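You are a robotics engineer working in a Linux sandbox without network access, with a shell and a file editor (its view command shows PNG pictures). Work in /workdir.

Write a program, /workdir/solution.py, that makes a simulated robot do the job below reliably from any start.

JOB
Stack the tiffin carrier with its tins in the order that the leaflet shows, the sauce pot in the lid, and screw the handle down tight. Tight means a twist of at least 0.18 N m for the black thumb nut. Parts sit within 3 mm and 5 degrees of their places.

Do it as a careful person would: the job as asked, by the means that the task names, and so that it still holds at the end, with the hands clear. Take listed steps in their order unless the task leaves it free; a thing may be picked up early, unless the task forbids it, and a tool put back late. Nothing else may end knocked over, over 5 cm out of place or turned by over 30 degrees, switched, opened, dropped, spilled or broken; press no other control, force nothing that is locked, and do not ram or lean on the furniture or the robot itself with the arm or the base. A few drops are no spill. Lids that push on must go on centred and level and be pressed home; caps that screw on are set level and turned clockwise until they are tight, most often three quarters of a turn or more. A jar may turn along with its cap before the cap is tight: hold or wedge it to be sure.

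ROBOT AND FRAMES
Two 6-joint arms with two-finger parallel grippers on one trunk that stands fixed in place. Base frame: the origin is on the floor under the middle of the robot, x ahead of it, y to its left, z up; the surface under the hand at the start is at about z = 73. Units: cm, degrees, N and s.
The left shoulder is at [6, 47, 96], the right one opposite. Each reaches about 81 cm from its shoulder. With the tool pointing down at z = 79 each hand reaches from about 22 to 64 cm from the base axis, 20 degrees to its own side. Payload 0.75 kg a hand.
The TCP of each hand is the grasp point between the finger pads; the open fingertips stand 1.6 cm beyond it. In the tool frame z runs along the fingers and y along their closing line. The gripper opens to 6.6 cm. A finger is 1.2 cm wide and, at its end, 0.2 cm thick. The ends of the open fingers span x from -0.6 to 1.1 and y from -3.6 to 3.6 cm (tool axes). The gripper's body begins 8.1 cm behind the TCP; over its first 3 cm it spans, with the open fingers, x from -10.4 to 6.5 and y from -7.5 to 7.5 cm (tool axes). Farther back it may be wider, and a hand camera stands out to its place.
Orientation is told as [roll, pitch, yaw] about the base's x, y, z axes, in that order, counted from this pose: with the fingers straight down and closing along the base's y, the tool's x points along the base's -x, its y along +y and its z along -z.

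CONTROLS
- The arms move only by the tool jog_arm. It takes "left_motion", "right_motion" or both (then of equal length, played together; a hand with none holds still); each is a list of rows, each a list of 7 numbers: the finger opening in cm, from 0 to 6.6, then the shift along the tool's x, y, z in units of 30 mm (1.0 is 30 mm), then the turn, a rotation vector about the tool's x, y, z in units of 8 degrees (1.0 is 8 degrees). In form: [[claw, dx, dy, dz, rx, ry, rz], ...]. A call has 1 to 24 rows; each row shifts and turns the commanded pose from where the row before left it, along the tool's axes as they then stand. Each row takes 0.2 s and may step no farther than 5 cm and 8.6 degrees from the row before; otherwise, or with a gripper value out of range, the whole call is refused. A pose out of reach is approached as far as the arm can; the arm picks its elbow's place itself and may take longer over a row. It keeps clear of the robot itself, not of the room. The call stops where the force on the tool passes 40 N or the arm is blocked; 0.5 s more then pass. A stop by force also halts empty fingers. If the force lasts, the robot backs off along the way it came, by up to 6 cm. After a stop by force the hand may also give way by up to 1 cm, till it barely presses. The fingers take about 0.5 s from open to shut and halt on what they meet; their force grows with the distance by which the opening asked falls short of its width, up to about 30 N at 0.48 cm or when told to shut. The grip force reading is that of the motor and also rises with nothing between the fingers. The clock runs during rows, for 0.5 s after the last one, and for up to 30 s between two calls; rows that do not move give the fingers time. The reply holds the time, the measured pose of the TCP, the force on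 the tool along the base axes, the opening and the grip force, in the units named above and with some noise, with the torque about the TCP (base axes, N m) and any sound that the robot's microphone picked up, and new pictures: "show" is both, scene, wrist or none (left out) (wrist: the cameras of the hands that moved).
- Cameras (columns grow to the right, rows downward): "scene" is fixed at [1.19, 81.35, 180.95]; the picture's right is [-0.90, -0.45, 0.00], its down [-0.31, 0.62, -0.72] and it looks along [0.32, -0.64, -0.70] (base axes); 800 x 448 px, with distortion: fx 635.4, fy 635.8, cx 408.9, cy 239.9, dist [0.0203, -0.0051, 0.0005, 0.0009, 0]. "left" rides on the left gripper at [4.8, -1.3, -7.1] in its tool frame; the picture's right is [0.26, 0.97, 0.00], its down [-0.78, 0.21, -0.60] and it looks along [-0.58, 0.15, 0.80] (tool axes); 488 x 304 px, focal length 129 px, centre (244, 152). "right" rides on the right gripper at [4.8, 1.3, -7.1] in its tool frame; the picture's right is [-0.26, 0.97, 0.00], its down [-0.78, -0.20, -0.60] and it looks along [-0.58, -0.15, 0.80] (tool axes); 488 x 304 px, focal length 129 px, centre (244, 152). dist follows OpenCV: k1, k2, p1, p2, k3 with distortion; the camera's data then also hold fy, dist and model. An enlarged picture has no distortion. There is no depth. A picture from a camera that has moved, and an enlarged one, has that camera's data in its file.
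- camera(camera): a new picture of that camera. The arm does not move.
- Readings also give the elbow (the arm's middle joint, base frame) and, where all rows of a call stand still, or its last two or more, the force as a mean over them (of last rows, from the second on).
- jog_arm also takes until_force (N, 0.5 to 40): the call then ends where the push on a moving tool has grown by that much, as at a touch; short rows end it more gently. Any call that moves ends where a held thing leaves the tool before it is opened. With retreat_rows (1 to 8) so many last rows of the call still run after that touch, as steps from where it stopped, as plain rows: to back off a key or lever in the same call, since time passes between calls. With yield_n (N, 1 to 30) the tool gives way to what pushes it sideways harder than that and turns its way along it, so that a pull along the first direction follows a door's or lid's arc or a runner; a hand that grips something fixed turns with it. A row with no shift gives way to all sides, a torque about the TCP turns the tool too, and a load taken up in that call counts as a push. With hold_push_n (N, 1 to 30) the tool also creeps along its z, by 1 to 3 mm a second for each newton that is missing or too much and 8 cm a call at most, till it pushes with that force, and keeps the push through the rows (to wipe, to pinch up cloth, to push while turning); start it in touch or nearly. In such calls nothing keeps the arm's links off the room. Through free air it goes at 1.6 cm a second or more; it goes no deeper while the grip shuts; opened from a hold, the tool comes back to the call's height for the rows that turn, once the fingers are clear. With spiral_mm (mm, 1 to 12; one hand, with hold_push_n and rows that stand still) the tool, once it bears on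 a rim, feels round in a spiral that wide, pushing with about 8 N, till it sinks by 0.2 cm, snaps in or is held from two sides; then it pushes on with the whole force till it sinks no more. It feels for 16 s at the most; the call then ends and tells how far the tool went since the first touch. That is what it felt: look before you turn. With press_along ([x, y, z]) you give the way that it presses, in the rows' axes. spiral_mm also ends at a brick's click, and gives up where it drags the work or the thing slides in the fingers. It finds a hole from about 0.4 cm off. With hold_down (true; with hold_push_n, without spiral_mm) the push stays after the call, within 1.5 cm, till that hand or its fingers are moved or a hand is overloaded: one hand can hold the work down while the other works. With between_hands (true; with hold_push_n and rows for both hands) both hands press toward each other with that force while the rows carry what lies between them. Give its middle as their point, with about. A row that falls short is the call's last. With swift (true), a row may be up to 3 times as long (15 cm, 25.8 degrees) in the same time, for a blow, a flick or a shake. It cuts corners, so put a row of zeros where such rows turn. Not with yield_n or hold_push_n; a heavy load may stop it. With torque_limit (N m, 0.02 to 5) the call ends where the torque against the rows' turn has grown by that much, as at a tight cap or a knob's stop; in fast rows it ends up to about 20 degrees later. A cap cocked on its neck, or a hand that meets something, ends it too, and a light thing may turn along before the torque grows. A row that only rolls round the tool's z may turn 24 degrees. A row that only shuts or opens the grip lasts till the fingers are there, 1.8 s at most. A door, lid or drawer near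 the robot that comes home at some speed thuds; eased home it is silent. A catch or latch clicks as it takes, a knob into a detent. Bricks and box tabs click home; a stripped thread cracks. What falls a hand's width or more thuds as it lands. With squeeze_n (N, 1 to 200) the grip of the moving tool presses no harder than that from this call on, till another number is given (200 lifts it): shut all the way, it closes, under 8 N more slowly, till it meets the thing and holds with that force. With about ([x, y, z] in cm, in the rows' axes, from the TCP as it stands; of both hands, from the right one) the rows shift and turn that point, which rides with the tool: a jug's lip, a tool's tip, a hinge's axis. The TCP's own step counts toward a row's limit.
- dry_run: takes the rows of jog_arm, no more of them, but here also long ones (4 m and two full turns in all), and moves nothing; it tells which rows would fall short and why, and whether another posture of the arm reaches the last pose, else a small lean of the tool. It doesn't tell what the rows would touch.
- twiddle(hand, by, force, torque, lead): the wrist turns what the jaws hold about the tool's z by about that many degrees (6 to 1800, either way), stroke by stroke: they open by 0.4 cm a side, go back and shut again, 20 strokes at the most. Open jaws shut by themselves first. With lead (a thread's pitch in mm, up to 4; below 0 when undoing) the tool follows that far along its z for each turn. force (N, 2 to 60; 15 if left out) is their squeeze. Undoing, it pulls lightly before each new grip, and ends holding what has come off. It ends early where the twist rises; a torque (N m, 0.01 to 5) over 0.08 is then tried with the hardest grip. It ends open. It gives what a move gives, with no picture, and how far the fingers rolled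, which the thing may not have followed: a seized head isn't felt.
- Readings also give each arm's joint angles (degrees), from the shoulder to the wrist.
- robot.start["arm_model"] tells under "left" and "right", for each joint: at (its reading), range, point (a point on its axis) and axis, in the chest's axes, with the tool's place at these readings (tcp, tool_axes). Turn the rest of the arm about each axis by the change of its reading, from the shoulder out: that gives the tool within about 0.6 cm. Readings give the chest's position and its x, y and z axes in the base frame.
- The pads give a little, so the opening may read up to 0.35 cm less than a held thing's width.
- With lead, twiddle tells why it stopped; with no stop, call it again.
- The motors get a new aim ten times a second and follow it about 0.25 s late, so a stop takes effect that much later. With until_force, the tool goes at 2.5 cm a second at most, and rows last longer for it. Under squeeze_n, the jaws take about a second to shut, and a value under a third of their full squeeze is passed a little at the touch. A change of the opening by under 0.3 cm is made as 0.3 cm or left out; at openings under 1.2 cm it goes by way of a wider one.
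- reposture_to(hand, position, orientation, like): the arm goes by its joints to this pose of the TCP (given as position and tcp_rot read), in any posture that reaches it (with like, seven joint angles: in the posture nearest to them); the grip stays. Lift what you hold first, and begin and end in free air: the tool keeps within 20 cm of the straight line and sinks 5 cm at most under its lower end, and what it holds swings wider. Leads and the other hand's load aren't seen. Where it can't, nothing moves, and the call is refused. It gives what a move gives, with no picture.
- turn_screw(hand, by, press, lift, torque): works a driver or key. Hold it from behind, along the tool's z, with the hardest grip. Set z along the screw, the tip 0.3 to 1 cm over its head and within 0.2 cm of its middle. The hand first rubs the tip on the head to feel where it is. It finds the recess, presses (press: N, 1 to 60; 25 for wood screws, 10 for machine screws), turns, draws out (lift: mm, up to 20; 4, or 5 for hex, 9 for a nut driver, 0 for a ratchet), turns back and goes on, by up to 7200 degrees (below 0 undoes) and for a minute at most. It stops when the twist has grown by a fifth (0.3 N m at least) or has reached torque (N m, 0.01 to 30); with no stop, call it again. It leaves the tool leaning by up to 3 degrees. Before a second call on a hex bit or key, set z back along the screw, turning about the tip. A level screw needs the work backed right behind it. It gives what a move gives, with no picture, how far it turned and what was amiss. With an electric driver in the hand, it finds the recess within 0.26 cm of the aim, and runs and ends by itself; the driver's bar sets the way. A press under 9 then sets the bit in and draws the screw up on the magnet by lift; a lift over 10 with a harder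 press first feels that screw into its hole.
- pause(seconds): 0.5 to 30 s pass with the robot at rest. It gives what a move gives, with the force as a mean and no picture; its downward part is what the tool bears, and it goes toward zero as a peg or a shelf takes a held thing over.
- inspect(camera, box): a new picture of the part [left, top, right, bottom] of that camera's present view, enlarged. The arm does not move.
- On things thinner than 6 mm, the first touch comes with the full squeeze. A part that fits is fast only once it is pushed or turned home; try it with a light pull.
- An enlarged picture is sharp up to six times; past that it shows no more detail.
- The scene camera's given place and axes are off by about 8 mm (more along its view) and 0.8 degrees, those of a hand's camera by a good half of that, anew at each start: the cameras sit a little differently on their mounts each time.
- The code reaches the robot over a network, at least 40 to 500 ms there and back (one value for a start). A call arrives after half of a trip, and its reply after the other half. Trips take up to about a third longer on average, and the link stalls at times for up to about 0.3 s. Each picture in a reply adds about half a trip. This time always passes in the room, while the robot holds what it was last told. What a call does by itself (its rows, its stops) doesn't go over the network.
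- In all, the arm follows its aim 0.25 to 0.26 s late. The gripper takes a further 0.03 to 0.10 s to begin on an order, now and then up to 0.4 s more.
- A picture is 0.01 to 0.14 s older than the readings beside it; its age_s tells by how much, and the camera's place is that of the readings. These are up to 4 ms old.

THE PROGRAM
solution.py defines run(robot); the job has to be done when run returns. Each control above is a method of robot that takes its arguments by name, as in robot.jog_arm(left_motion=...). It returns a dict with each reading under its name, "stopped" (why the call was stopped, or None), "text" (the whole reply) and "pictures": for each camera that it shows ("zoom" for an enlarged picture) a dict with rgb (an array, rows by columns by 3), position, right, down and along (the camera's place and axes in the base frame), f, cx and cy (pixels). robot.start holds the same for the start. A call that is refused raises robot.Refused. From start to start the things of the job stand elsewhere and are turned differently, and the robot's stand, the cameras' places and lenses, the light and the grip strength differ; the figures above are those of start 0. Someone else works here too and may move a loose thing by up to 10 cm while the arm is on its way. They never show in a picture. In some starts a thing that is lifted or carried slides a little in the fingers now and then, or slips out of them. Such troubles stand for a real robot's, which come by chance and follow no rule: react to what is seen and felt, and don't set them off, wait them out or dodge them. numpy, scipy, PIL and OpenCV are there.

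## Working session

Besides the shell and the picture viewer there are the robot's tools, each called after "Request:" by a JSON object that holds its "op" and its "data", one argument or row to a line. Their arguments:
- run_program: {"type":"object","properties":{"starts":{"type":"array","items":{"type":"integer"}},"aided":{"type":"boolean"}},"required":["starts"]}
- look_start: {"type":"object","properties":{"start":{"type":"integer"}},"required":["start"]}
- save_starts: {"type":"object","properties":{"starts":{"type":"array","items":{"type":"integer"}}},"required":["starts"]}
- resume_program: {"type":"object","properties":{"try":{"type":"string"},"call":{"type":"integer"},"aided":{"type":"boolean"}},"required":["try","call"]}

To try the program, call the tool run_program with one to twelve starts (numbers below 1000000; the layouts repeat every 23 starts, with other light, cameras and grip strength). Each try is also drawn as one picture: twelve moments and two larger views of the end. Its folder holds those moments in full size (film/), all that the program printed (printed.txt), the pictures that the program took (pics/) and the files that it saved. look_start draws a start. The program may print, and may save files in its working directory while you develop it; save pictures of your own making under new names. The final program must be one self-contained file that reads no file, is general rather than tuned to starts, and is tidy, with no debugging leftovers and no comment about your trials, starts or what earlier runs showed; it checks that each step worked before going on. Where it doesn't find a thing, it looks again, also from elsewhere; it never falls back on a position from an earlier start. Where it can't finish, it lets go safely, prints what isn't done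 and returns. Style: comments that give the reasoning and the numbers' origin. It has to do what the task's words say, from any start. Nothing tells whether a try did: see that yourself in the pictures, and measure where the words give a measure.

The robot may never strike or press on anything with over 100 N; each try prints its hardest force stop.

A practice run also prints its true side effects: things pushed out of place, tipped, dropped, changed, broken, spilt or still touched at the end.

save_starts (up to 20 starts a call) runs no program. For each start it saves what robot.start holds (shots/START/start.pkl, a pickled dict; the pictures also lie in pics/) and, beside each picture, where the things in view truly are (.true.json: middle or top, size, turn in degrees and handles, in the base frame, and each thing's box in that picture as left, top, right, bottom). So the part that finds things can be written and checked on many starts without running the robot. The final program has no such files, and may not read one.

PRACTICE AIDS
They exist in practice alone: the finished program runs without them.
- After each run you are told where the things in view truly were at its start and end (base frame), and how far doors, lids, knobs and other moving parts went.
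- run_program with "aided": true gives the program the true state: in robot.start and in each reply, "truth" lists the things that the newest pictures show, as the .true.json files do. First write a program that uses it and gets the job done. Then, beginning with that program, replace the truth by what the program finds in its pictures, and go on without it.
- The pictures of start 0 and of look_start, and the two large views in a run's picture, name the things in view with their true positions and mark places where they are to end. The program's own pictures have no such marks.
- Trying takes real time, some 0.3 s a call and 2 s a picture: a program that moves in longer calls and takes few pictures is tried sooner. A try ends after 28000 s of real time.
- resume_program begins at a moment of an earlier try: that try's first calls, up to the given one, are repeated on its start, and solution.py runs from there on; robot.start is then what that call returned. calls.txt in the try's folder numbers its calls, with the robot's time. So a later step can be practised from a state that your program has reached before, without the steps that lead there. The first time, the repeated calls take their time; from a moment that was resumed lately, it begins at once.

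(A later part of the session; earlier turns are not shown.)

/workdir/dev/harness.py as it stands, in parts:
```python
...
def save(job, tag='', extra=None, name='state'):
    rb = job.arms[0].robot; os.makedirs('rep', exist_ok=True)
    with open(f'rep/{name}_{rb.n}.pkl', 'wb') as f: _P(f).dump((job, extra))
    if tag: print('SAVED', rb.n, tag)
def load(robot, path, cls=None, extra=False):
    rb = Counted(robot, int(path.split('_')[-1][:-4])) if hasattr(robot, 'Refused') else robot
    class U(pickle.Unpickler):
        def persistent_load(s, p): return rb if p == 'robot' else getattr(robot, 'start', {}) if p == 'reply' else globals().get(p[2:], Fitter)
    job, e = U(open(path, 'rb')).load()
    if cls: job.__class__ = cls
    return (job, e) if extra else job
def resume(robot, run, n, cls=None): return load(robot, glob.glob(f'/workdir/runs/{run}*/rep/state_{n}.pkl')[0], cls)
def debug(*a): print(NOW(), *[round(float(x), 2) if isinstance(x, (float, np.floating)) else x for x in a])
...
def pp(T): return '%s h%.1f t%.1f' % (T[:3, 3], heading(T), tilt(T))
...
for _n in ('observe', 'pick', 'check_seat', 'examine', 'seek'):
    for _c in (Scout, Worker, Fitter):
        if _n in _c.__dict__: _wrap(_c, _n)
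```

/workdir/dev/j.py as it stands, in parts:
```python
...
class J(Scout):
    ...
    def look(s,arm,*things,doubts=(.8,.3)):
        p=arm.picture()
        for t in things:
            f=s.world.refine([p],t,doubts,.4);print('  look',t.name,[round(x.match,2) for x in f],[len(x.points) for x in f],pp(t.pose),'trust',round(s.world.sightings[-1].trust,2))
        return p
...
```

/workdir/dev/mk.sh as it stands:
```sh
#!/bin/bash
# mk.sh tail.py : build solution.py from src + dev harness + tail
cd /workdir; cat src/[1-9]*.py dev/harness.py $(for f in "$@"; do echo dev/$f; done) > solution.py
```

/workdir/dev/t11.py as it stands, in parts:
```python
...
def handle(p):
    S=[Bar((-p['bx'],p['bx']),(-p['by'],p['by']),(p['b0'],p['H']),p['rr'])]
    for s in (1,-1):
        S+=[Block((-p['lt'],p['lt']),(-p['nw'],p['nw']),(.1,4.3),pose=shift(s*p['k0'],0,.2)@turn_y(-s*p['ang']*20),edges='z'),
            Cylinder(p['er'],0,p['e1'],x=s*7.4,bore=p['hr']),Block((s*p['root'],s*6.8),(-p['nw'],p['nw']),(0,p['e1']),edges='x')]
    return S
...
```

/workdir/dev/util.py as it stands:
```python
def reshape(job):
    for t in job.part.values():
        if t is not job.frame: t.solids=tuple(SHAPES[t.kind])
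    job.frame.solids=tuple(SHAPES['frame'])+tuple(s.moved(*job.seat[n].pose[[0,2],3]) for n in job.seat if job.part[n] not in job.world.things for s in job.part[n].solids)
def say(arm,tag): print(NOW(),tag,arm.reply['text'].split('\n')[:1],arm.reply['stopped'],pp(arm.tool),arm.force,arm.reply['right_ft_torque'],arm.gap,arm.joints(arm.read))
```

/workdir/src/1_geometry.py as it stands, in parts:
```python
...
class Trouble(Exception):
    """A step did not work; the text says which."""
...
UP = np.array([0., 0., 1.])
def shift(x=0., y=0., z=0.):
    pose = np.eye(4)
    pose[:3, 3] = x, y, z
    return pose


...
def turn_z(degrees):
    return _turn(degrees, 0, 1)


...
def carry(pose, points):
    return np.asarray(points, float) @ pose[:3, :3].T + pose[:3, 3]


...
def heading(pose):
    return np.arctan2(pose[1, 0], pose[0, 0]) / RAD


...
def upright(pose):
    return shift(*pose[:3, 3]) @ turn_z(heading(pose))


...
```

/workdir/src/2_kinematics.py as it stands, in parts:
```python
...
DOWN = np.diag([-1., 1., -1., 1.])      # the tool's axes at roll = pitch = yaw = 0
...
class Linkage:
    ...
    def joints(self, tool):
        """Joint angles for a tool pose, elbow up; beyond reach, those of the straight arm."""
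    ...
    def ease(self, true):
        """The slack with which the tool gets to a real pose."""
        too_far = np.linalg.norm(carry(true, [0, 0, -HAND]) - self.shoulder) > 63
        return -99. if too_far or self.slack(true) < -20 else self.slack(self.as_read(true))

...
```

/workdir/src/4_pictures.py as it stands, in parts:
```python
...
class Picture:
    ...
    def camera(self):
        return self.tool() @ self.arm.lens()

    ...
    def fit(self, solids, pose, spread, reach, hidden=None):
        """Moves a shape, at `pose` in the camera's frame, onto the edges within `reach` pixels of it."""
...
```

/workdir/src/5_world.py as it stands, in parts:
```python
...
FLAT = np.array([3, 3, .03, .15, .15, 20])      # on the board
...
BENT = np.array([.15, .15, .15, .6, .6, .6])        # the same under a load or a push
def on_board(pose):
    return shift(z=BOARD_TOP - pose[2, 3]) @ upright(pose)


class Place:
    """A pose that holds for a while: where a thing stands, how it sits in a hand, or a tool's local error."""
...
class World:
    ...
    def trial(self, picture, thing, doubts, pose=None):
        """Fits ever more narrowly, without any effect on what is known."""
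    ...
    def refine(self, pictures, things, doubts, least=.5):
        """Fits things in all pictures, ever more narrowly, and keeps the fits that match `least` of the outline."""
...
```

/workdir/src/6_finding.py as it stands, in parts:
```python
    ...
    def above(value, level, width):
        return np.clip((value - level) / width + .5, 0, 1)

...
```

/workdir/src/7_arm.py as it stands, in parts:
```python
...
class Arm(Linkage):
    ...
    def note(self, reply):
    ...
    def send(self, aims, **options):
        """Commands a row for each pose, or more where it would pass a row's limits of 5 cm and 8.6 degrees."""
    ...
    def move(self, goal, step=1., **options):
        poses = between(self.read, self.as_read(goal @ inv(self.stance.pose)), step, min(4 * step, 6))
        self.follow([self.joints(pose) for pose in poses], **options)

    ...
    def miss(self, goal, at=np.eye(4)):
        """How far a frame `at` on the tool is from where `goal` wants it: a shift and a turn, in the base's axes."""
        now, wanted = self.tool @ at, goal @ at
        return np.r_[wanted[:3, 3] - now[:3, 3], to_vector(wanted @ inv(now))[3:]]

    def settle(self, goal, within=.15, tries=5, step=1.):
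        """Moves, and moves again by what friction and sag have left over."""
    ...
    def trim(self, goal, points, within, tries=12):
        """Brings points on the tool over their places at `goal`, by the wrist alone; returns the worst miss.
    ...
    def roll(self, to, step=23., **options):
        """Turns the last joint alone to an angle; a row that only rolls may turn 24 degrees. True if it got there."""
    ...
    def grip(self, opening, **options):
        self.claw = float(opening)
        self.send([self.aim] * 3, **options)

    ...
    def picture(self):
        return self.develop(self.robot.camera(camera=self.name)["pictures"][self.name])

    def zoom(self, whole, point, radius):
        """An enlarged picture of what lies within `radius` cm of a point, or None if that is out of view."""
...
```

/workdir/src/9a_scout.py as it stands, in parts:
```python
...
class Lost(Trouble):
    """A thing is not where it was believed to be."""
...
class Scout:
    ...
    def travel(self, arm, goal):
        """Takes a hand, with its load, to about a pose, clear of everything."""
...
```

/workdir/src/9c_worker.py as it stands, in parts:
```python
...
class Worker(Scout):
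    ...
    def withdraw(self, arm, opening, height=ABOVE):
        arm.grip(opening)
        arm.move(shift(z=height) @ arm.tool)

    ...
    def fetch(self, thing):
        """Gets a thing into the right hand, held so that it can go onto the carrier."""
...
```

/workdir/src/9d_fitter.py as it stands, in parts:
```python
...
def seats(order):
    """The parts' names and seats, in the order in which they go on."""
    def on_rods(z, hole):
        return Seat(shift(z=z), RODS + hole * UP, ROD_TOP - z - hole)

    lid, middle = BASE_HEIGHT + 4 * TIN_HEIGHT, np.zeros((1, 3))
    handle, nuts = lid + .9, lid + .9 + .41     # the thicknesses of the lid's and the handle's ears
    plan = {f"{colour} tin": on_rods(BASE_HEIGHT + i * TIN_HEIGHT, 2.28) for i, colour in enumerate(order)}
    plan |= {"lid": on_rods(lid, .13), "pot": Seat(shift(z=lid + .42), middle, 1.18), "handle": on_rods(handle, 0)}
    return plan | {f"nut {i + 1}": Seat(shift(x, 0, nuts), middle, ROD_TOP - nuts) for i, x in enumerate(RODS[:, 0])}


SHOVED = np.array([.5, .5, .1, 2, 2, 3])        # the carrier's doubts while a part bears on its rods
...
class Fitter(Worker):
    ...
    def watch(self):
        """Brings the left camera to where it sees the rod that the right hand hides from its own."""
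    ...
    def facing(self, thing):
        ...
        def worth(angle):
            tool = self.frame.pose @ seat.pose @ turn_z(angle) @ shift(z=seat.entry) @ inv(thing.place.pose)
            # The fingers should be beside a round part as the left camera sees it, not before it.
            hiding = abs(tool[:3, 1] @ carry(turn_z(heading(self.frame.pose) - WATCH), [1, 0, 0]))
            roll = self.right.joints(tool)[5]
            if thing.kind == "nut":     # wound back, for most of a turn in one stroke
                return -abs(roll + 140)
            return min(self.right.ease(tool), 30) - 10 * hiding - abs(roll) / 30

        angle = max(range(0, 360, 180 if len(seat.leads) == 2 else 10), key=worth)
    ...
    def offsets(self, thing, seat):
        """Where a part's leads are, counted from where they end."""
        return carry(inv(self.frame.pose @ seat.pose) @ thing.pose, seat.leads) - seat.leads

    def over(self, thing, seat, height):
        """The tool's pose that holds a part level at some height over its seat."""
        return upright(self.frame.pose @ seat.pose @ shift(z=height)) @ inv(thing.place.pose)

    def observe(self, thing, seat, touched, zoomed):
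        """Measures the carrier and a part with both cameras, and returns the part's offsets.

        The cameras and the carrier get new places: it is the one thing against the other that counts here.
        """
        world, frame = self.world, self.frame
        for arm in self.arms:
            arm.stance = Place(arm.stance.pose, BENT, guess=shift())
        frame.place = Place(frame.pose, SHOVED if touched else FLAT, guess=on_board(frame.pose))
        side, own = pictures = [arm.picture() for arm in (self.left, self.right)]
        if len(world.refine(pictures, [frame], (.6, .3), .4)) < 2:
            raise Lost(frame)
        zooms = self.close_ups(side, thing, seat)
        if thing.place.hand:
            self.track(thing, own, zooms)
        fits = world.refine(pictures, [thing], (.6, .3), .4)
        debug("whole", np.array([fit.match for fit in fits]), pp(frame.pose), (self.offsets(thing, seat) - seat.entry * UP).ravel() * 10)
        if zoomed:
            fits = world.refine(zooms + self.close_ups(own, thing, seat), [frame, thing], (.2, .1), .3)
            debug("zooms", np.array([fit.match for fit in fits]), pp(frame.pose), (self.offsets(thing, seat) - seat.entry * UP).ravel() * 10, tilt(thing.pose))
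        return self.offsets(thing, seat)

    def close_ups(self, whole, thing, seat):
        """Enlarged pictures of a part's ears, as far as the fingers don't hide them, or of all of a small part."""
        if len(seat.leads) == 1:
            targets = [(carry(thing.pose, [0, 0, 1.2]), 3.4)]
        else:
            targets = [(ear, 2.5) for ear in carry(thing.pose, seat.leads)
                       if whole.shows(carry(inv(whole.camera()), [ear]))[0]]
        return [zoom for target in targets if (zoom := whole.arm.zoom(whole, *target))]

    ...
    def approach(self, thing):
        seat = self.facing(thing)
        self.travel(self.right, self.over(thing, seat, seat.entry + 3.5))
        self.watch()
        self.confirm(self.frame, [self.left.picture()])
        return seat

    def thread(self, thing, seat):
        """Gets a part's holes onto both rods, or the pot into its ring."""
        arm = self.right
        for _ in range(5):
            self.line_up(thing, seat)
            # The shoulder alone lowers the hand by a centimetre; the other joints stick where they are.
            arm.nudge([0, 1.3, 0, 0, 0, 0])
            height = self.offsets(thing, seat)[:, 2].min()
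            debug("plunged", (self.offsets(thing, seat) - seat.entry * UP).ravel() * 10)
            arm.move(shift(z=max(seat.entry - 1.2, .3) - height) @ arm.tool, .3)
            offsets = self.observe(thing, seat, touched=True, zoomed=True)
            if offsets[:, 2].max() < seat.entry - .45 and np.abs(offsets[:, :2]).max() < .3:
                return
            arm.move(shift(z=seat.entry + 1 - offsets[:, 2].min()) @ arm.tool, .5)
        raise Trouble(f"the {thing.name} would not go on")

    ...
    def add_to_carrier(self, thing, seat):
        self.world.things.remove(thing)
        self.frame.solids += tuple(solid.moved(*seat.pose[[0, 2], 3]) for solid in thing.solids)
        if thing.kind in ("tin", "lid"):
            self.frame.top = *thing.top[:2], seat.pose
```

View /workdir/pics/a.png

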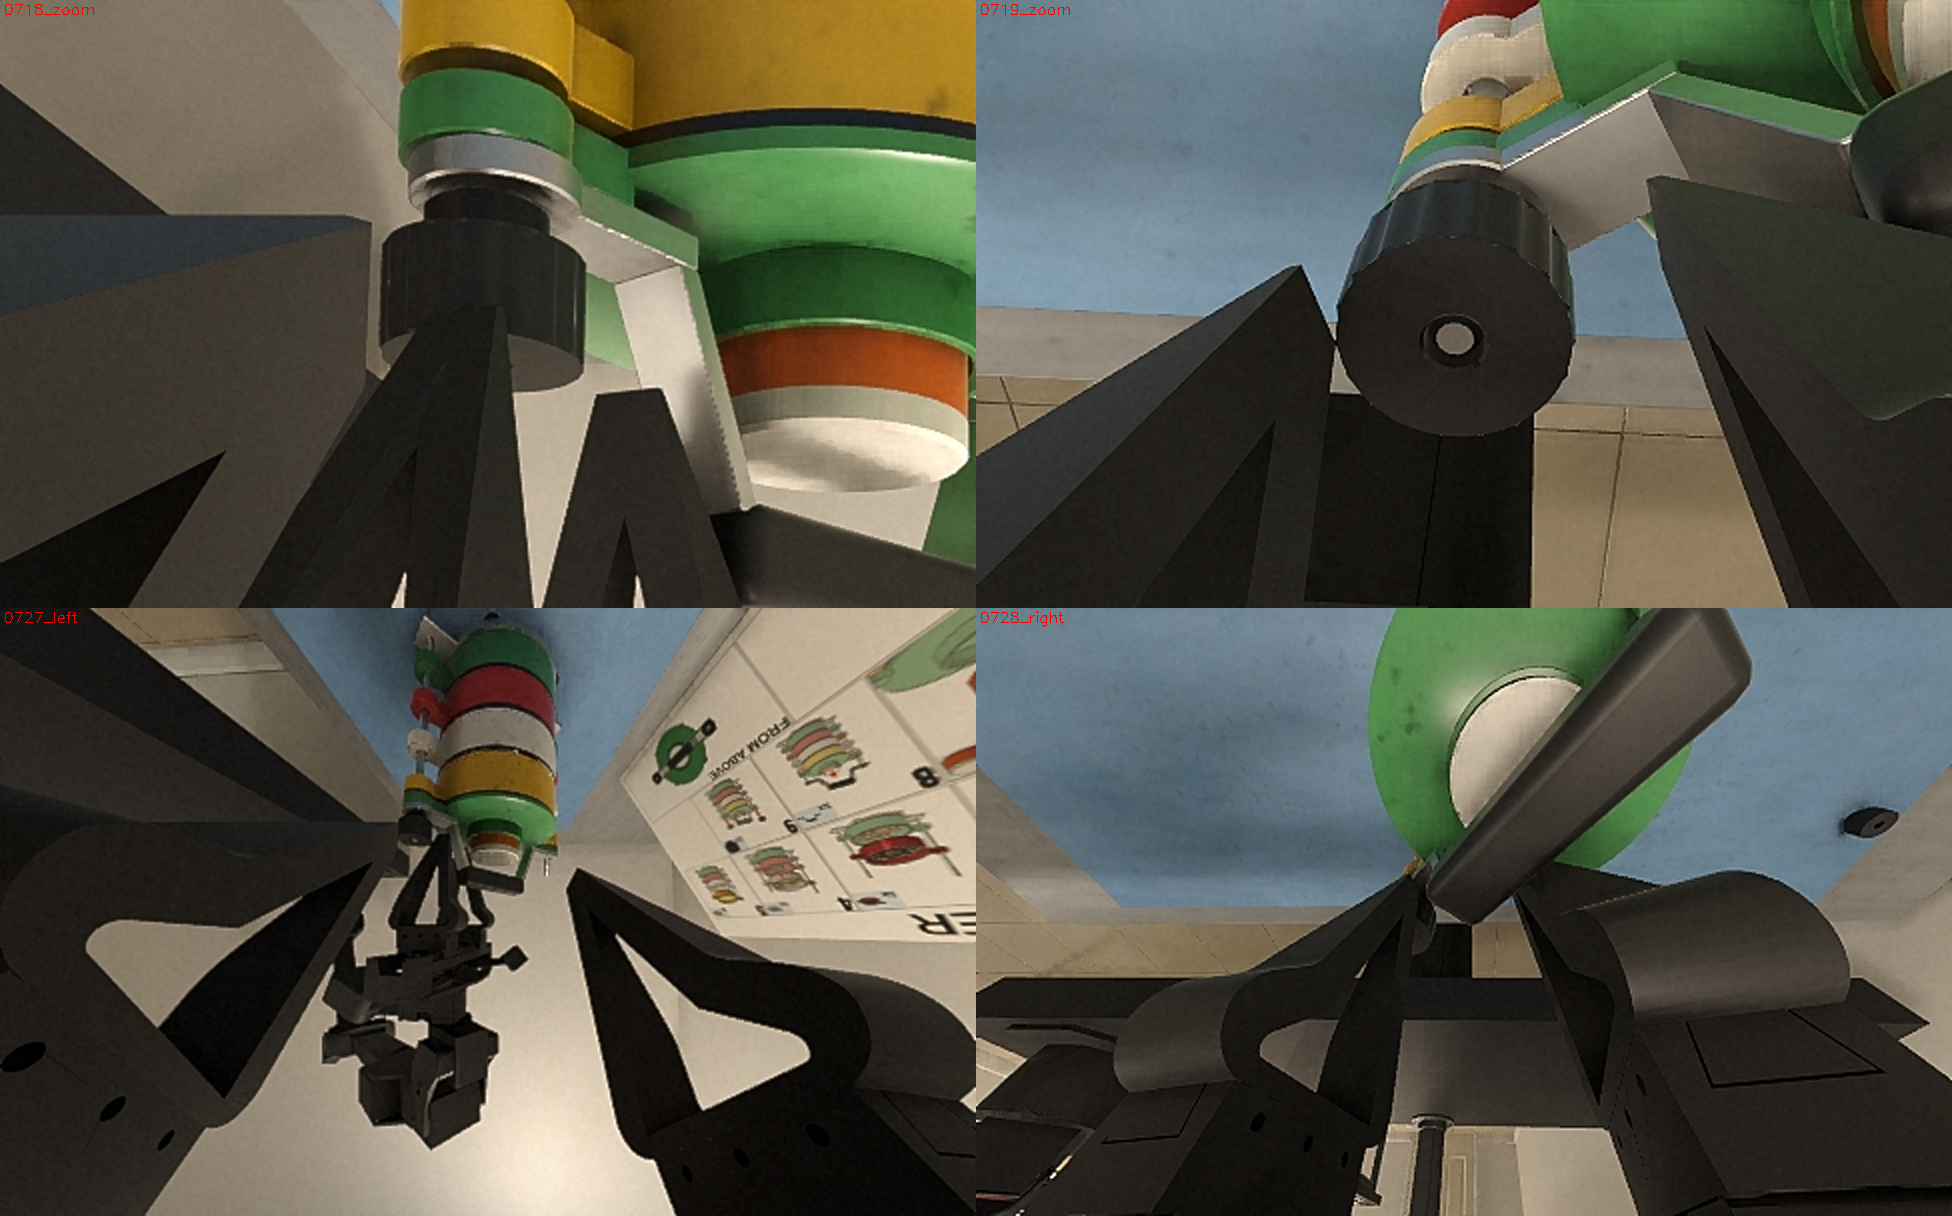

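```bash
cd /workdir && python - <<'E'
p='src/9d_fitter.py';s=open(p).read()
i=s.index('    def observe(');j=s.index('        zooms = self.close_ups(side')
s=s[:i]+'''    def look(self, touched):
        """Measures the carrier with both cameras, and returns the left and the right picture.

        The cameras and the carrier get new places: it is the one thing against the other that counts here.
        """
        for arm in self.arms:
            arm.stance = Place(arm.stance.pose, BENT, guess=shift())
        self.frame.place = Place(self.frame.pose, SHOVED if touched else FLAT, guess=on_board(self.frame.pose))
        pictures = [arm.picture() for arm in self.arms]
        if len(self.world.refine(pictures, [self.frame], (.6, .3), .4)) < 2:
            raise Lost(self.frame)
        return pictures

    def observe(self, thing, seat, touched, zoomed):
        """Measures a part against the carrier, and returns its offsets."""
        world, frame = self.world, self.frame
        side, own = pictures = self.look(touched)
'''+s[j:]
open(p,'w').write(s)
E
cat > src/9e_nuts.py <<'E'
# ---------------------------------------------------------------------------
# Running the nuts down
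# ---------------------------------------------------------------------------

ON_ROD = np.array([.3, .3, .3, .05, .05, .05])      # a nut's doubts once the rod holds it upright
STROKE = 150.       # the last joint rolls from minus to plus this much: 0.83 mm on a thread of 1 mm
FINGERTIPS = .95    # above a nut's underside: on its body, and 1 cm clear of the handle's grip all round


class Screwer(Fitter):
    def gauge(self, nut, seat):
        """How far a nut on its rod is above the handle."""
        world = self.world
        side, own = self.look(touched=False)
        zooms = self.close_ups(side, nut, seat)
        poses = [self.frame.pose @ seat.pose @ shift(z=height) for height in np.arange(-.1, seat.entry, .15)]
        fits = [(fit.match, pose) for pose in poses for zoom in zooms
                if (fit := world.trial(zoom, nut, (.12,), pose))]
        match, pose = max(fits, key=lambda item: item[0], default=(0, None))
        if match < .55:
            raise Lost(nut)
        nut.place = Place(pose, ON_ROD)
        fits = world.refine(zooms + self.close_ups(own, nut, seat), [self.frame, nut], (.2, .1), .3)
        debug("gauge", match, np.array([fit.match for fit in fits]), pp(self.frame.pose), self.offsets(nut, seat)[0] * 10)
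        return self.offsets(nut, seat)[0, 2]

    def regrip(self, nut, seat, roll):
        """Lets go of a nut, winds the wrist back above the handle and takes the nut anew. Returns its height."""
        arm = self.right
        arm.grip(3.4)
        arm.move(shift(z=3) @ arm.tool)
        arm.roll(roll)
        height = self.gauge(nut, seat)
        goal = shift(*nut.pose[:3, 3] + (FINGERTIPS + 1.6) * UP) @ turn_z(heading(arm.tool @ DOWN)) @ DOWN
        arm.claw = 3.8
        arm.settle(shift(z=1.5) @ goal, .2, 3)
        arm.settle(goal, .12, 3, .5)
        arm.trim(goal, [[0, 0, 1.]], .05, 4)
        debug("regrip", arm.miss(goal), arm.force)
        arm.grip(0)
        if not 2.2 < arm.gap < 2.9:
            raise Trouble(f"the fingers missed {nut.name} on its rod")
        return height
E
cat > dev/r3.py <<'E'
def run(robot):
    job,seat=load(robot,'/workdir/runs/026_start5/rep/state_649.pkl',Screwer,extra=True);arm=job.right;t=job.part['nut 1']
    t.place=Place(t.pose,ON_ROD)
    for k in range(10):
        h=job.regrip(t,seat,-STROKE);save(job,'gripped',seat)
        ok=arm.roll(STROKE,13,torque_limit=.12);say(arm,'rolled')
        if not ok:
            print([l for l in arm.reply['text'].split('\n') if not l.startswith(('left','right_','chest','time'))]);break
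    save(job,'snug',seat)
    for k in range(10):
        arm.roll(arm.joints(arm.aim)[5]+3);say(arm,'step')
        if k%3==2: job.look(True);print(pp(job.frame.pose))
    arm.grip(3.4);arm.move(shift(z=3)@arm.tool);job.gauge(t,seat)
E
sed -i 's/for _c in (Scout, Worker, Fitter)/for _c in (Scout, Worker, Fitter, Screwer)/; s/.observe., .pick., .check_seat., .examine., .seek./"observe", "pick", "gauge", "examine", "seek"/; s/globals().get(p\[2:\], Fitter)/globals().get(p[2:], Screwer)/' dev/harness.py; dev/mk.sh util.py r3.py
```

```text
(no output)
```

Request:
{"op": "resume_program", "data": {
  "try": "026_start5",
  "call": 649,
  "aided": true
}}

```text
start 5: the program ran to its end; ended at 1021 s after 137 calls; force stops 0; side effects: none; picture: runs/029_start5/film.png
truly, at the start (base frame, cm): green enamel tin middle [38.0, -26.8, 75.6], turned -90.0 degrees; red enamel tin middle [53.5, 14.2, 75.6], turned -90.0 degrees; white enamel tin middle [53.5, -26.8, 75.6], turned -90.0 degrees; yellow enamel tin middle [32.9, 17.9, 75.6], turned 98.0 degrees; carrier lid middle [51.8, 36.0, 74.6], turned -157.0 degrees; orange sauce pot middle [37.8, 34.1, 75.1], turned -163.0 degrees; carrier handle middle [51.4, -48.8, 76.4], turned -21.0 degrees; black thumb nut middle [37.8, -45.9, 74.8], turned 65.0 degrees; black thumb nut middle [32.9, -45.1, 74.8], turned -177.0 degrees; carrier frame middle [47.5, -6.3, 83.0], turned -90.0 degrees; blue prep board middle [44.5, -6.3, 73.4], turned -90.0 degrees; tiffin leaflet middle [74.8, -8.6, 86.3], turned -91.0 degrees
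truly, at the end (base frame, cm): green enamel tin middle [43.0, -12.5, 76.4], turned -53.0 degrees; red enamel tin middle [43.1, -12.4, 80.0], turned -54.0 degrees; white enamel tin middle [43.0, -12.4, 83.6], turned 126.0 degrees; yellow enamel tin middle [43.0, -12.4, 87.2], turned 127.0 degrees; carrier lid middle [43.0, -12.4, 89.9], turned 126.0 degrees; orange sauce pot middle [43.0, -12.4, 90.9], turned 17.0 degrees; carrier handle middle [42.9, -12.3, 92.5], turned 126.0 degrees; black thumb nut middle [37.8, -45.9, 74.8], turned 65.0 degrees; black thumb nut middle [38.7, -6.5, 91.2], turned -25.0 degrees; carrier frame middle [43.0, -12.4, 83.0], turned -54.0 degrees; blue prep board middle [44.5, -6.3, 73.4], turned -90.0 degrees; tiffin leaflet middle [74.8, -8.6, 86.3], turned -91.0 degrees
1  -0.13  0.06] [-2. -2. -2.]
SAVED 749 gripped
[750] rolled ['time: 984.0'] None [39.41 -6.64 92.73] h78.7 t179.8 [1.8 2.3 0.6] [-0.26, 0.19, 0.03] 2.43 [ 50.72  35.4   62.73   0.53  81.37 149.94]
[757] gauge 0.93 [0.53 0.64 0.96 0.88] [ 43.61 -12.49  73.8 ] h124.7 t0.1 [ 1.12  0.67 -0.36]
[762] regrip [ 0.05  0.02  0.03  0.12 -0.15  0.21] [-1.2 -1.2 -0.8]
SAVED 763 gripped
[764] rolled ['time: 1004.7'] stopped in row 13 (right hand): the torque grew by the amount asked; the commanded pose is now the measured one [39.28 -6.42 92.78] h-134.1 t179.8 [4.3 4.3 4.1] [-0.2, 0.08, -0.07] 2.43 [51.01 35.73 62.05  0.49 81.89  3.04]
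["right joints allow a turn about the tool's z of: [170.0, -170.0]", 'stopped in row 13 (right hand): the torque grew by the amount asked; the commanded pose is now the measured one']
SAVED 764 snug
[765] step ['time: 1005.6'] None [39.27 -6.42 92.78] h-135.4 t179.7 [-2.  -3.2  0. ] [0.2, -0.22, 0.09] 2.43 [51.06 35.8  61.93  0.39 82.04  4.4 ]
[766] step ['time: 1006.4'] None [39.28 -6.43 92.78] h-138.2 t179.7 [-2.3 -2.7 -0.4] [0.27, -0.07, 0.14] 2.43 [51.05 35.78 61.97  0.38 82.01  7.19]
[767] step ['time: 1007.3'] None [39.28 -6.43 92.78] h-141.1 t179.7 [-2.6 -3.  -0.4] [0.27, -0.05, 0.14] 2.43 [51.05 35.76 61.99  0.36 81.98 10.1 ]
[ 43.56 -12.53  73.81] h125.8 t0.4
[770] step ['time: 1009.2'] None [39.37 -6.39 92.75] h-144.6 t179.6 [-2.1 -3.2  0.2] [0.32, -0.07, 0.13] 2.43 [50.99 35.8  61.92  0.47 82.07 13.13]
[771] step ['time: 1010.1'] None [39.37 -6.4  92.75] h-147.7 t179.6 [-1.6 -4.  -0.3] [0.39, -0.08, 0.17] 2.43 [50.99 35.76 61.99  0.46 82.01 16.23]
[772] step ['time: 1010.9'] None [39.38 -6.4  92.75] h-150.6 t179.5 [-2.7 -5.  -0.7] [0.39, -0.09, 0.11] 2.43 [51.01 35.87 61.81  0.38 82.19 19.16]
[ 43.58 -12.57  73.82] h125.9 t0.6
[775] step ['time: 1012.8'] None [39.36 -6.41 92.75] h-153.8 t179.6 [3.3 2.1 2.2] [0.13, 0.33, 0.14] 2.43 [51.01 35.86 61.81  0.37 82.17 22.36]
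[776] step ['time: 1013.6'] None [39.37 -6.43 92.75] h-156.7 t179.7 [-2.2 -3.2  0.3] [0.38, -0.12, 0.15] 2.43 [51.   35.81 61.9   0.37 82.11 25.25]
[777] step ['time: 1014.5'] None [39.38 -6.43 92.74] h-159.9 t179.7 [4.  3.4 2.5] [0.1, 0.32, 0.11] 2.43 [50.99 35.81 61.92  0.35 82.08 28.44]
[ 43.57 -12.62  73.81] h125.8 t0.8
[780] step ['time: 1016.5'] None [39.33 -6.43 92.81] h-162.7 t180.0 [-3.  -5.   0.4] [0.41, -0.15, 0.11] 2.43 [50.99 35.78 61.97  0.34 82.05 31.54]
[786] gauge 0.89 [0.39 0.72 0.89 0.73] [ 43.51 -12.36  73.81] h126.2 t0.1 [-0.19  0.71 -1.47]
```

```bash
cd /workdir && cut -c1-190 runs/029_start5/printed.txt | grep -v SAVED | head -40
```

```text
[656] gauge 0.91 [0.6  0.7  0.88 0.82] [ 44.14 -13.19  73.79] h123.7 t0.0 [ 0.67 -0.6   6.03]
[660] regrip [-0.02  0.02 -0.06 -0.09  0.16  0.03] [1.9 0.7 3. ]
[662] rolled ['time: 856.2'] None [40.   -7.01 93.23] h77.8 t179.7 [-0.9 -2.9  4.5] [-0.01, -0.16, 0.02] 2.43 [ 49.87  35.83  61.03   0.58  82.55 150.  ]
[669] gauge 0.92 [0.57 0.71 0.89 0.84] [ 44.14 -13.14  73.79] h124.2 t0.1 [ 0.89 -0.56  5.07]
[676] regrip [-0.04  0.04 -0.12 -0.01  0.18  0.07] [-3.8 -5.2 -1.8]
[678] rolled ['time: 879.0'] None [39.85 -6.99 93.28] h78.3 t179.6 [-1.2 -1.5  0. ] [-0.01, -0.25, 0.01] 2.43 [ 50.09  35.45  61.56   0.41  82.3  149.74]
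[685] gauge 0.9 [0.54 0.7  0.87 0.83] [ 44.08 -13.06  73.79] h124.6 t0.1 [ 0.76 -0.36  3.98]
[688] regrip [-0.01  0.03 -0.06  0.01  0.21  0.1 ] [1.3 0.7 2. ]
[690] rolled ['time: 897.7'] None [39.69 -7.05 93.  ] h78.4 t179.8 [-6.1 -8.4  2.5] [0.09, -0.32, 0.03] 2.43 [ 50.17  35.34  62.27   0.48  81.97 149.71]
[697] gauge 0.91 [0.5  0.71 0.91 0.83] [ 43.98 -12.98  73.79] h125.2 t0.0 [ 0.8  -0.28  3.15]
[700] regrip [-0.01 -0.03  0.14  0.06 -0.24  0.07] [5.  5.8 2.1]
[702] rolled ['time: 917.3'] None [39.6  -6.96 92.83] h78.8 t179.7 [-1.3 -1.5 -0.3] [0.06, -0.33, 0.08] 2.43 [ 50.12  35.43  62.44   1.02  81.8  149.18]
[709] gauge 0.89 [0.5  0.67 0.86 0.86] [ 43.89 -12.87  73.8 ] h125.2 t0.1 [ 0.88 -0.44  2.23]
[717] regrip [-0.09 -0.12  0.15 -0.57  0.3   0.07] [2.2 3.9 0.7]
[719] rolled ['time: 940.2'] None [39.63 -6.77 92.84] h78.4 t179.1 [-0.4  0.7  0.6] [-0.17, -0.06, 0.0] 2.42 [ 50.28  35.06  63.1    0.94  80.65 149.73]
[726] gauge 0.88 [0.44 0.67 0.87 0.8 ] [ 43.81 -12.77  73.79] h124.5 t0.1 [ 0.97 -0.01  1.79]
[731] regrip [-0.02  0.04  0.03 -0.17 -0.16  0.02] [1.6 2.7 1.3]
[733] rolled ['time: 960.9'] None [39.46 -6.82 92.73] h78.3 t179.8 [-0.7 -0.9 -0.2] [-0.02, -0.17, 0.05] 2.43 [ 50.46  35.25  62.97   0.75  81.29 150.05]
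[740] gauge 0.89 [0.51 0.64 0.86 0.84] [ 43.77 -12.64  73.79] h125.0 t0.2 [1.32 0.15 0.56]
[748] regrip [ 0.05  0.04 -0.01  0.1  -0.13  0.06] [-2. -2. -2.]
[750] rolled ['time: 984.0'] None [39.41 -6.64 92.73] h78.7 t179.8 [1.8 2.3 0.6] [-0.26, 0.19, 0.03] 2.43 [ 50.72  35.4   62.73   0.53  81.37 149.94]
[757] gauge 0.93 [0.53 0.64 0.96 0.88] [ 43.61 -12.49  73.8 ] h124.7 t0.1 [ 1.12  0.67 -0.36]
[762] regrip [ 0.05  0.02  0.03  0.12 -0.15  0.21] [-1.2 -1.2 -0.8]
[764] rolled ['time: 1004.7'] stopped in row 13 (right hand): the torque grew by the amount asked; the commanded pose is now the measured one [39.28 -6.42 92.78] h-134.1 t179.8 [4.3 4.3 4.1]
["right joints allow a turn about the tool's z of: [170.0, -170.0]", 'stopped in row 13 (right hand): the torque grew by the amount asked; the commanded pose is now the measured one']
[765] step ['time: 1005.6'] None [39.27 -6.42 92.78] h-135.4 t179.7 [-2.  -3.2  0. ] [0.2, -0.22, 0.09] 2.43 [51.06 35.8  61.93  0.39 82.04  4.4 ]
[766] step ['time: 1006.4'] None [39.28 -6.43 92.78] h-138.2 t179.7 [-2.3 -2.7 -0.4] [0.27, -0.07, 0.14] 2.43 [51.05 35.78 61.97  0.38 82.01  7.19]
[767] step ['time: 1007.3'] None [39.28 -6.43 92.78] h-141.1 t179.7 [-2.6 -3.  -0.4] [0.27, -0.05, 0.14] 2.43 [51.05 35.76 61.99  0.36 81.98 10.1 ]
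[ 43.56 -12.53  73.81] h125.8 t0.4
[770] step ['time: 1009.2'] None [39.37 -6.39 92.75] h-144.6 t179.6 [-2.1 -3.2  0.2] [0.32, -0.07, 0.13] 2.43 [50.99 35.8  61.92  0.47 82.07 13.13]
[771] step ['time: 1010.1'] None [39.37 -6.4  92.75] h-147.7 t179.6 [-1.6 -4.  -0.3] [0.39, -0.08, 0.17] 2.43 [50.99 35.76 61.99  0.46 82.01 16.23]
[772] step ['time: 1010.9'] None [39.38 -6.4  92.75] h-150.6 t179.5 [-2.7 -5.  -0.7] [0.39, -0.09, 0.11] 2.43 [51.01 35.87 61.81  0.38 82.19 19.16]
[ 43.58 -12.57  73.82] h125.9 t0.6
[775] step ['time: 1012.8'] None [39.36 -6.41 92.75] h-153.8 t179.6 [3.3 2.1 2.2] [0.13, 0.33, 0.14] 2.43 [51.01 35.86 61.81  0.37 82.17 22.36]
[776] step ['time: 1013.6'] None [39.37 -6.43 92.75] h-156.7 t179.7 [-2.2 -3.2  0.3] [0.38, -0.12, 0.15] 2.43 [51.   35.81 61.9   0.37 82.11 25.25]
[777] step ['time: 1014.5'] None [39.38 -6.43 92.74] h-159.9 t179.7 [4.  3.4 2.5] [0.1, 0.32, 0.11] 2.43 [50.99 35.81 61.92  0.35 82.08 28.44]
[ 43.57 -12.62  73.81] h125.8 t0.8
[780] step ['time: 1016.5'] None [39.33 -6.43 92.81] h-162.7 t180.0 [-3.  -5.   0.4] [0.41, -0.15, 0.11] 2.43 [50.99 35.78 61.97  0.34 82.05 31.54]
[786] gauge 0.89 [0.39 0.72 0.89 0.73] [ 43.51 -12.36  73.81] h126.2 t0.1 [-0.19  0.71 -1.47]
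```

```bash
cd /workdir && cat > dev/r3.py <<'E'
def run(robot):
    job,seat=load(robot,'/workdir/runs/029_start5/rep/state_764.pkl',Screwer,extra=True);arm=job.right;t=job.part['nut 1']
    print([k for k in robot.start],robot.start.get('truth') and robot.start['truth'][0])
    for k in range(14):
        to=arm.joints(arm.aim)[5]+10
        rows=[[0,0,0,0,0,0,5/8]]*2+[[0]*7]*3
        arm.note(arm.robot.jog_arm(right_motion=rows));arm.aim=arm.aim@turn_z(10)
        print('%.1f %.1f'%(to,arm.joints(arm.read)[5]),arm.reply['right_ft_torque'],arm.force,arm.reply.get('sound'),end=' ')
        d=arm.robot.camera(camera='left');tr={x['name']:x for x in d['truth']} if isinstance(d['truth'],list) else {x['name']:x for x in d['truth']['things']}
        print([(tr[n]['centre'],tr[n]['yaw'],tr[n]['tilt']) for n in('carrier frame','carrier lid') if n in tr])
        if abs(tr['carrier frame']['yaw']+55)>12: break
    p=job.left.picture();job.left.zoom(p,carry(job.frame.pose,[0,0,16]),6)
E
dev/mk.sh util.py r3.py
```

```text
(no output)
```

Request:
{"op": "resume_program", "data": {
  "try": "029_start5",
  "call": 764,
  "aided": true
}}

```text
start 5: the program ran to its end; ended at 1032 s after 30 calls; force stops 0; side effects: tiffin nut1 is still touched; picture: runs/030_start5/film.png
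truly, at the start (base frame, cm): green enamel tin middle [38.0, -26.8, 75.6], turned -90.0 degrees; red enamel tin middle [53.5, 14.2, 75.6], turned -90.0 degrees; white enamel tin middle [53.5, -26.8, 75.6], turned -90.0 degrees; yellow enamel tin middle [32.9, 17.9, 75.6], turned 98.0 degrees; carrier lid middle [51.8, 36.0, 74.6], turned -157.0 degrees; orange sauce pot middle [37.8, 34.1, 75.1], turned -163.0 degrees; carrier handle middle [51.4, -48.8, 76.4], turned -21.0 degrees; black thumb nut middle [37.8, -45.9, 74.8], turned 65.0 degrees; black thumb nut middle [32.9, -45.1, 74.8], turned -177.0 degrees; carrier frame middle [47.5, -6.3, 83.0], turned -90.0 degrees; blue prep board middle [44.5, -6.3, 73.4], turned -90.0 degrees; tiffin leaflet middle [74.8, -8.6, 86.3], turned -91.0 degrees
truly, at the end (base frame, cm): green enamel tin middle [42.9, -12.7, 76.4], turned -58.0 degrees; red enamel tin middle [42.9, -12.7, 80.0], turned -59.0 degrees; white enamel tin middle [42.9, -12.7, 83.6], turned 121.0 degrees; yellow enamel tin middle [42.9, -12.7, 87.2], turned 122.0 degrees; carrier lid middle [42.9, -12.6, 90.0], turned 121.0 degrees; orange sauce pot middle [42.8, -12.6, 91.0], turned 12.0 degrees; carrier handle middle [42.7, -12.5, 92.6], turned 121.0 degrees; black thumb nut middle [37.8, -45.9, 74.8], turned 65.0 degrees; black thumb nut middle [39.0, -6.3, 91.2], turned -111.0 degrees; carrier frame middle [42.8, -12.7, 83.0], turned -59.0 degrees; blue prep board middle [44.5, -6.3, 73.4], turned -90.0 degrees; tiffin leaflet middle [74.8, -8.6, 86.3], turned -91.0 degrees
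['stopped', 'text', 'time', 'left_position', 'left_tcp_rot', 'left_ft_force', 'left_ft_torque', 'left_finger_gap', 'left_grip_force', 'left_joint angles', 'left_elbow', 'right_position', 'right_tcp_rot', 'right_ft_force', 'right_ft_torque', 'right_finger_gap', 'right_grip_force', 'right_joint angles', 'right_elbow', "right joints allow a turn about the tool's z of", 'chest position', 'chest axes', 'stopped in row 13 (right hand)', 'truth', 'pictures', 'arm_model'] {'name': 'green enamel tin', 'centre': [43.0, -12.4, 76.4], 'size': [17.0, 11.0, 3.6], 'yaw': -53.0, 'tilt': 0, 'foot_top_z': [74.5, 78.2]}
12.9 11.4 [0.24, -0.05, 0.1] [-2.6 -1.6  0.1] None [([43.0, -12.4, 83.0], -54.0, 0), ([43.0, -12.4, 89.8], 126.0, 1)]
22.9 21.7 [0.18, -0.11, 0.08] [-3.1 -3.6 -1.4] None [([43.0, -12.5, 83.0], -54.0, 0), ([43.0, -12.4, 89.8], 126.0, 1)]
32.9 31.1 [0.12, 0.05, 0.15] [ 0.9 -0.9  0. ] None [([43.0, -12.4, 83.0], -54.0, 0), ([43.0, -12.4, 89.9], 126.0, 1)]
42.9 41.4 [0.08, 0.2, 0.12] [2.4 2.8 3.1] None [([43.0, -12.4, 83.0], -54.0, 0), ([43.0, -12.4, 89.9], 126.0, 1)]
52.9 51.7 [-0.04, 0.27, 0.11] [2.2 3.3 2.9] None [([43.0, -12.4, 83.0], -54.0, 0), ([43.0, -12.4, 89.9], 126.0, 2)]
62.9 61.1 [-0.37, 0.26, 0.12] [4.9 4.1 5.3] None [([43.0, -12.4, 83.0], -54.0, 0), ([43.0, -12.4, 89.9], 126.0, 2)]
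72.9 71.6 [0.13, 0.15, 0.14] [0.6 0.1 1.3] None [([43.0, -12.4, 83.0], -54.0, 0), ([43.0, -12.4, 89.9], 126.0, 2)]
82.9 81.2 [-0.33, 0.23, 0.12] [3.3 3.1 5.7] None [([43.0, -12.4, 83.0], -54.0, 0), ([43.0, -12.4, 89.9], 126.0, 2)]
92.9 91.2 [0.06, -0.03, 0.15] [-2.3 -3.9  0.9] None [([43.0, -12.4, 83.0], -55.0, 0), ([43.0, -12.4, 89.9], 126.0, 2)]
102.9 101.4 [-0.24, 0.27, 0.16] [4.1 3.  5.7] None [([43.0, -12.4, 83.0], -55.0, 0), ([43.0, -12.4, 90.0], 126.0, 2)]
112.9 111.6 [0.12, 0.2, 0.13] [-2.7 -4.7  0.1] None [([42.9, -12.4, 83.0], -55.0, 0), ([42.9, -12.4, 90.0], 125.0, 2)]
122.9 119.3 [0.16, 0.05, 0.49] [ 0.7 -2.5  0.3] None [([42.8, -12.7, 83.0], -59.0, 0), ([42.8, -12.6, 90.0], 121.0, 3)]
132.9 130.2 [0.06, 0.02, 0.33] [-0.9 -1.4 -0.1] None [([42.8, -12.7, 83.1], -59.0, 0), ([42.8, -12.7, 90.0], 121.0, 3)]
142.9 141.1 [0.19, -0.02, 0.16] [-0.7 -2.1 -0.1] None [([42.8, -12.7, 83.0], -59.0, 0), ([42.9, -12.6, 90.0], 121.0, 3)]
```

```bash
cd /workdir && cat > src/9e_nuts.py <<'E'
# ---------------------------------------------------------------------------
# Screwing the handle down. The lid rocks on the top tin's rim, so a nut that is
# tightened alone tips it: both are first run down till they touch, then tightened.
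# ---------------------------------------------------------------------------

ON_ROD = np.array([.3, .3, .3, .05, .05, .05])      # a nut's doubts once the rod holds it upright
STROKE, PITCH = 150., .1        # the last joint rolls from minus to plus this much; the thread is M6 x 1
FINGERTIPS = .95    # above a nut's underside: on its body, and 1 cm clear of the handle's grip all round
TIGHT = .3          # N m: the 0.18 asked for, 0.05 of friction in the wrist, and a margin


class Screwer(Fitter):
    def gauge(self, nut, seat):
        """How far a nut on its rod is above the handle."""
        world = self.world
        side, own = self.look(touched=False)
        zooms = self.close_ups(side, nut.pose, seat)
        poses = [self.frame.pose @ seat.pose @ shift(z=height) for height in np.arange(-.1, seat.entry, .15)]
        fits = [(fit.match, pose) for pose in poses for zoom in zooms
                if (fit := world.trial(zoom, nut, (.12,), pose))]
        match, pose = max(fits, key=lambda item: item[0], default=(0, None))
        if match < .55:
            raise Lost(nut)
        nut.place = Place(pose, ON_ROD)
        fits = world.refine(zooms + self.close_ups(own, pose, seat), [self.frame, nut], (.2, .1), .3)
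        debug("gauge", match, np.array([fit.match for fit in fits]), pp(self.frame.pose), self.offsets(nut, seat)[0] * 10)
        return self.offsets(nut, seat)[0, 2]

    def over_nut(self, pose, height=0.):
        """The upright tool, turned as it is now, with its fingers round a nut or some way above."""
        level = turn_z(heading(self.right.tool @ DOWN)) @ DOWN
        return shift(*pose[:3, 3] + (FINGERTIPS + 1.6 + height) * UP) @ level

    def take_nut(self, pose):
        arm, goal = self.right, self.over_nut(pose)
        arm.claw = 3.8
        arm.settle(shift(z=1.5) @ goal, .2, 3)
        arm.settle(goal, .12, 3, .5)
        arm.trim(goal, [[0, 0, 1.]], .05, 4)
        debug("take nut", arm.miss(goal), arm.force)
        arm.grip(0)
        if not 2.2 < arm.gap < 2.9:
            raise Trouble("the fingers missed a nut on its rod")

    def wind_back(self):
        """Open fingers would catch on the handle's grip, so they rise above it first."""
        self.withdraw(self.right, 3.4, 3)
        self.right.roll(-STROKE)

    def run_down(self, nut, seat):
        """Turns a threaded nut till it touches the handle. It slides freely to about 7 mm above it."""
        arm, stalls = self.right, 0
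        arm.move(self.over(nut, seat, .8), .4)
        nut.place = Place(upright(nut.pose), ON_ROD)
        for _ in range(int(seat.entry / PITCH * 180 / STROKE)):
            self.wind_back()
            height = self.gauge(nut, seat)
            if height < -.05 or stalls and height < .04 * 2 ** stalls:
                self.add_to_carrier(nut, seat)
                return
            if stalls == 3:
                break
            self.take_nut(nut.pose)
            # A free nut takes 0.05 N m, one that touches the handle 0.12.
            stalls = 0 if arm.roll(STROKE, 13, torque_limit=.12) else stalls + 1
            debug("stroke", stalls, arm.joints(arm.read)[5], arm.reply["right_ft_torque"], arm.force)
        raise Trouble(f"{nut.name} does not run down its rod")

    def tighten(self, seat):
        """Turns a nut that touches the handle till the wrist bears the full twist. Returns that twist."""
        arm = self.right
        arm.claw = 3.8
        self.travel(arm, self.over_nut(self.frame.pose @ seat.pose, 3.5))
        self.watch()
        for _ in range(6):
            self.wind_back()
            zooms = [zoom for whole in self.look(False) for zoom in self.close_ups(whole, self.frame.pose @ seat.pose, seat)]
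            self.world.refine(zooms, [self.frame], (.2, .1), .3)
            debug("tighten", pp(self.frame.pose))
            self.take_nut(self.frame.pose @ seat.pose)
            # Short strokes, in case that the carrier turns along; then small steps, to read the twist at rest.
            if arm.roll(60 - STROKE, 3, torque_limit=TIGHT - .1):
                continue
            debug("stopped at", arm.joints(arm.read)[5])
            for _ in range(12):
                arm.send([arm.aim @ turn_z(1.5)] * 4)
                twist = arm.reply["right_ft_torque"][2]
                debug("twist", twist, arm.joints(arm.read)[5], arm.joints(arm.aim)[5], arm.force)
                if twist >= TIGHT:
                    arm.send([arm.aim @ turn_z(-2)])
                    self.withdraw(arm, 3.4, 4)
                    return twist
        raise Trouble("a nut does not come tight")
E
python - <<'E'
p='src/9d_fitter.py';s=open(p).read()
s=s.replace('self.close_ups(side, thing, seat)','self.close_ups(side, thing.pose, seat)').replace('self.close_ups(own, thing, seat)','self.close_ups(own, thing.pose, seat)')
s=s.replace('def close_ups(self, whole, thing, seat):','def close_ups(self, whole, pose, seat):').replace('carry(thing.pose, [0, 0, 1.2])','carry(pose, [0, 0, 1.2])').replace('for ear in carry(thing.pose, seat.leads)','for ear in carry(pose, seat.leads)')
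s=s.replace('''    handle, nuts = lid + .9, lid + .9 + .41     # the thicknesses of the lid's and the handle's ears''','''    handle, nuts = lid + .8, lid + 1.2      # on the lid's ears, and on the handle's''')
s=s.replace('''shift(z=lid + .42), middle, 1.18)''','''shift(z=lid + .35), middle, 1.2)''')
s=s.replace('''            if thing.kind == "nut":     # wound back, for most of a turn in one stroke
                return -abs(roll + 140)
            return min(self.right.ease(tool), 30) - 10 * hiding - abs(roll) / 30
''','''            return min(self.right.ease(tool), 30) - 10 * hiding - abs(roll + 30) / 30
''')
s=s.replace('''            debug("plunged", (self.offsets(thing, seat) - seat.entry * UP).ravel() * 10)
''','''            debug("plunged", (self.offsets(thing, seat) - seat.entry * UP).ravel() * 10)
            if thing.kind == "nut":     # a turn there and back helps it off the tip's shoulder
                roll = arm.joints(arm.aim)[5]
                arm.roll(min(roll + 70, STROKE), 13)
                arm.roll(roll, 13)
                height = self.offsets(thing, seat)[:, 2].min()
''')
open(p,'w').write(s)
E
cat > dev/r2.py <<'E'
def run(robot):
    job=resume(robot,'025',611,Screwer);job.seat=seats(('green','red','white','yellow'));reshape(job);arm=job.right
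    for n in ('nut 1','nut 2'):
        t=job.part[n];job.fetch(t);save(job,'fetched');seat=job.approach(t);job.thread(t,seat);save(job,'threaded',seat);job.run_down(t,seat);save(job,'snug')
    for n in ('nut 2','nut 1','nut 2'):
        print(job.tighten(job.seat[n]));save(job,'tight')
E
dev/mk.sh util.py r2.py
```

```text
(no output)
```

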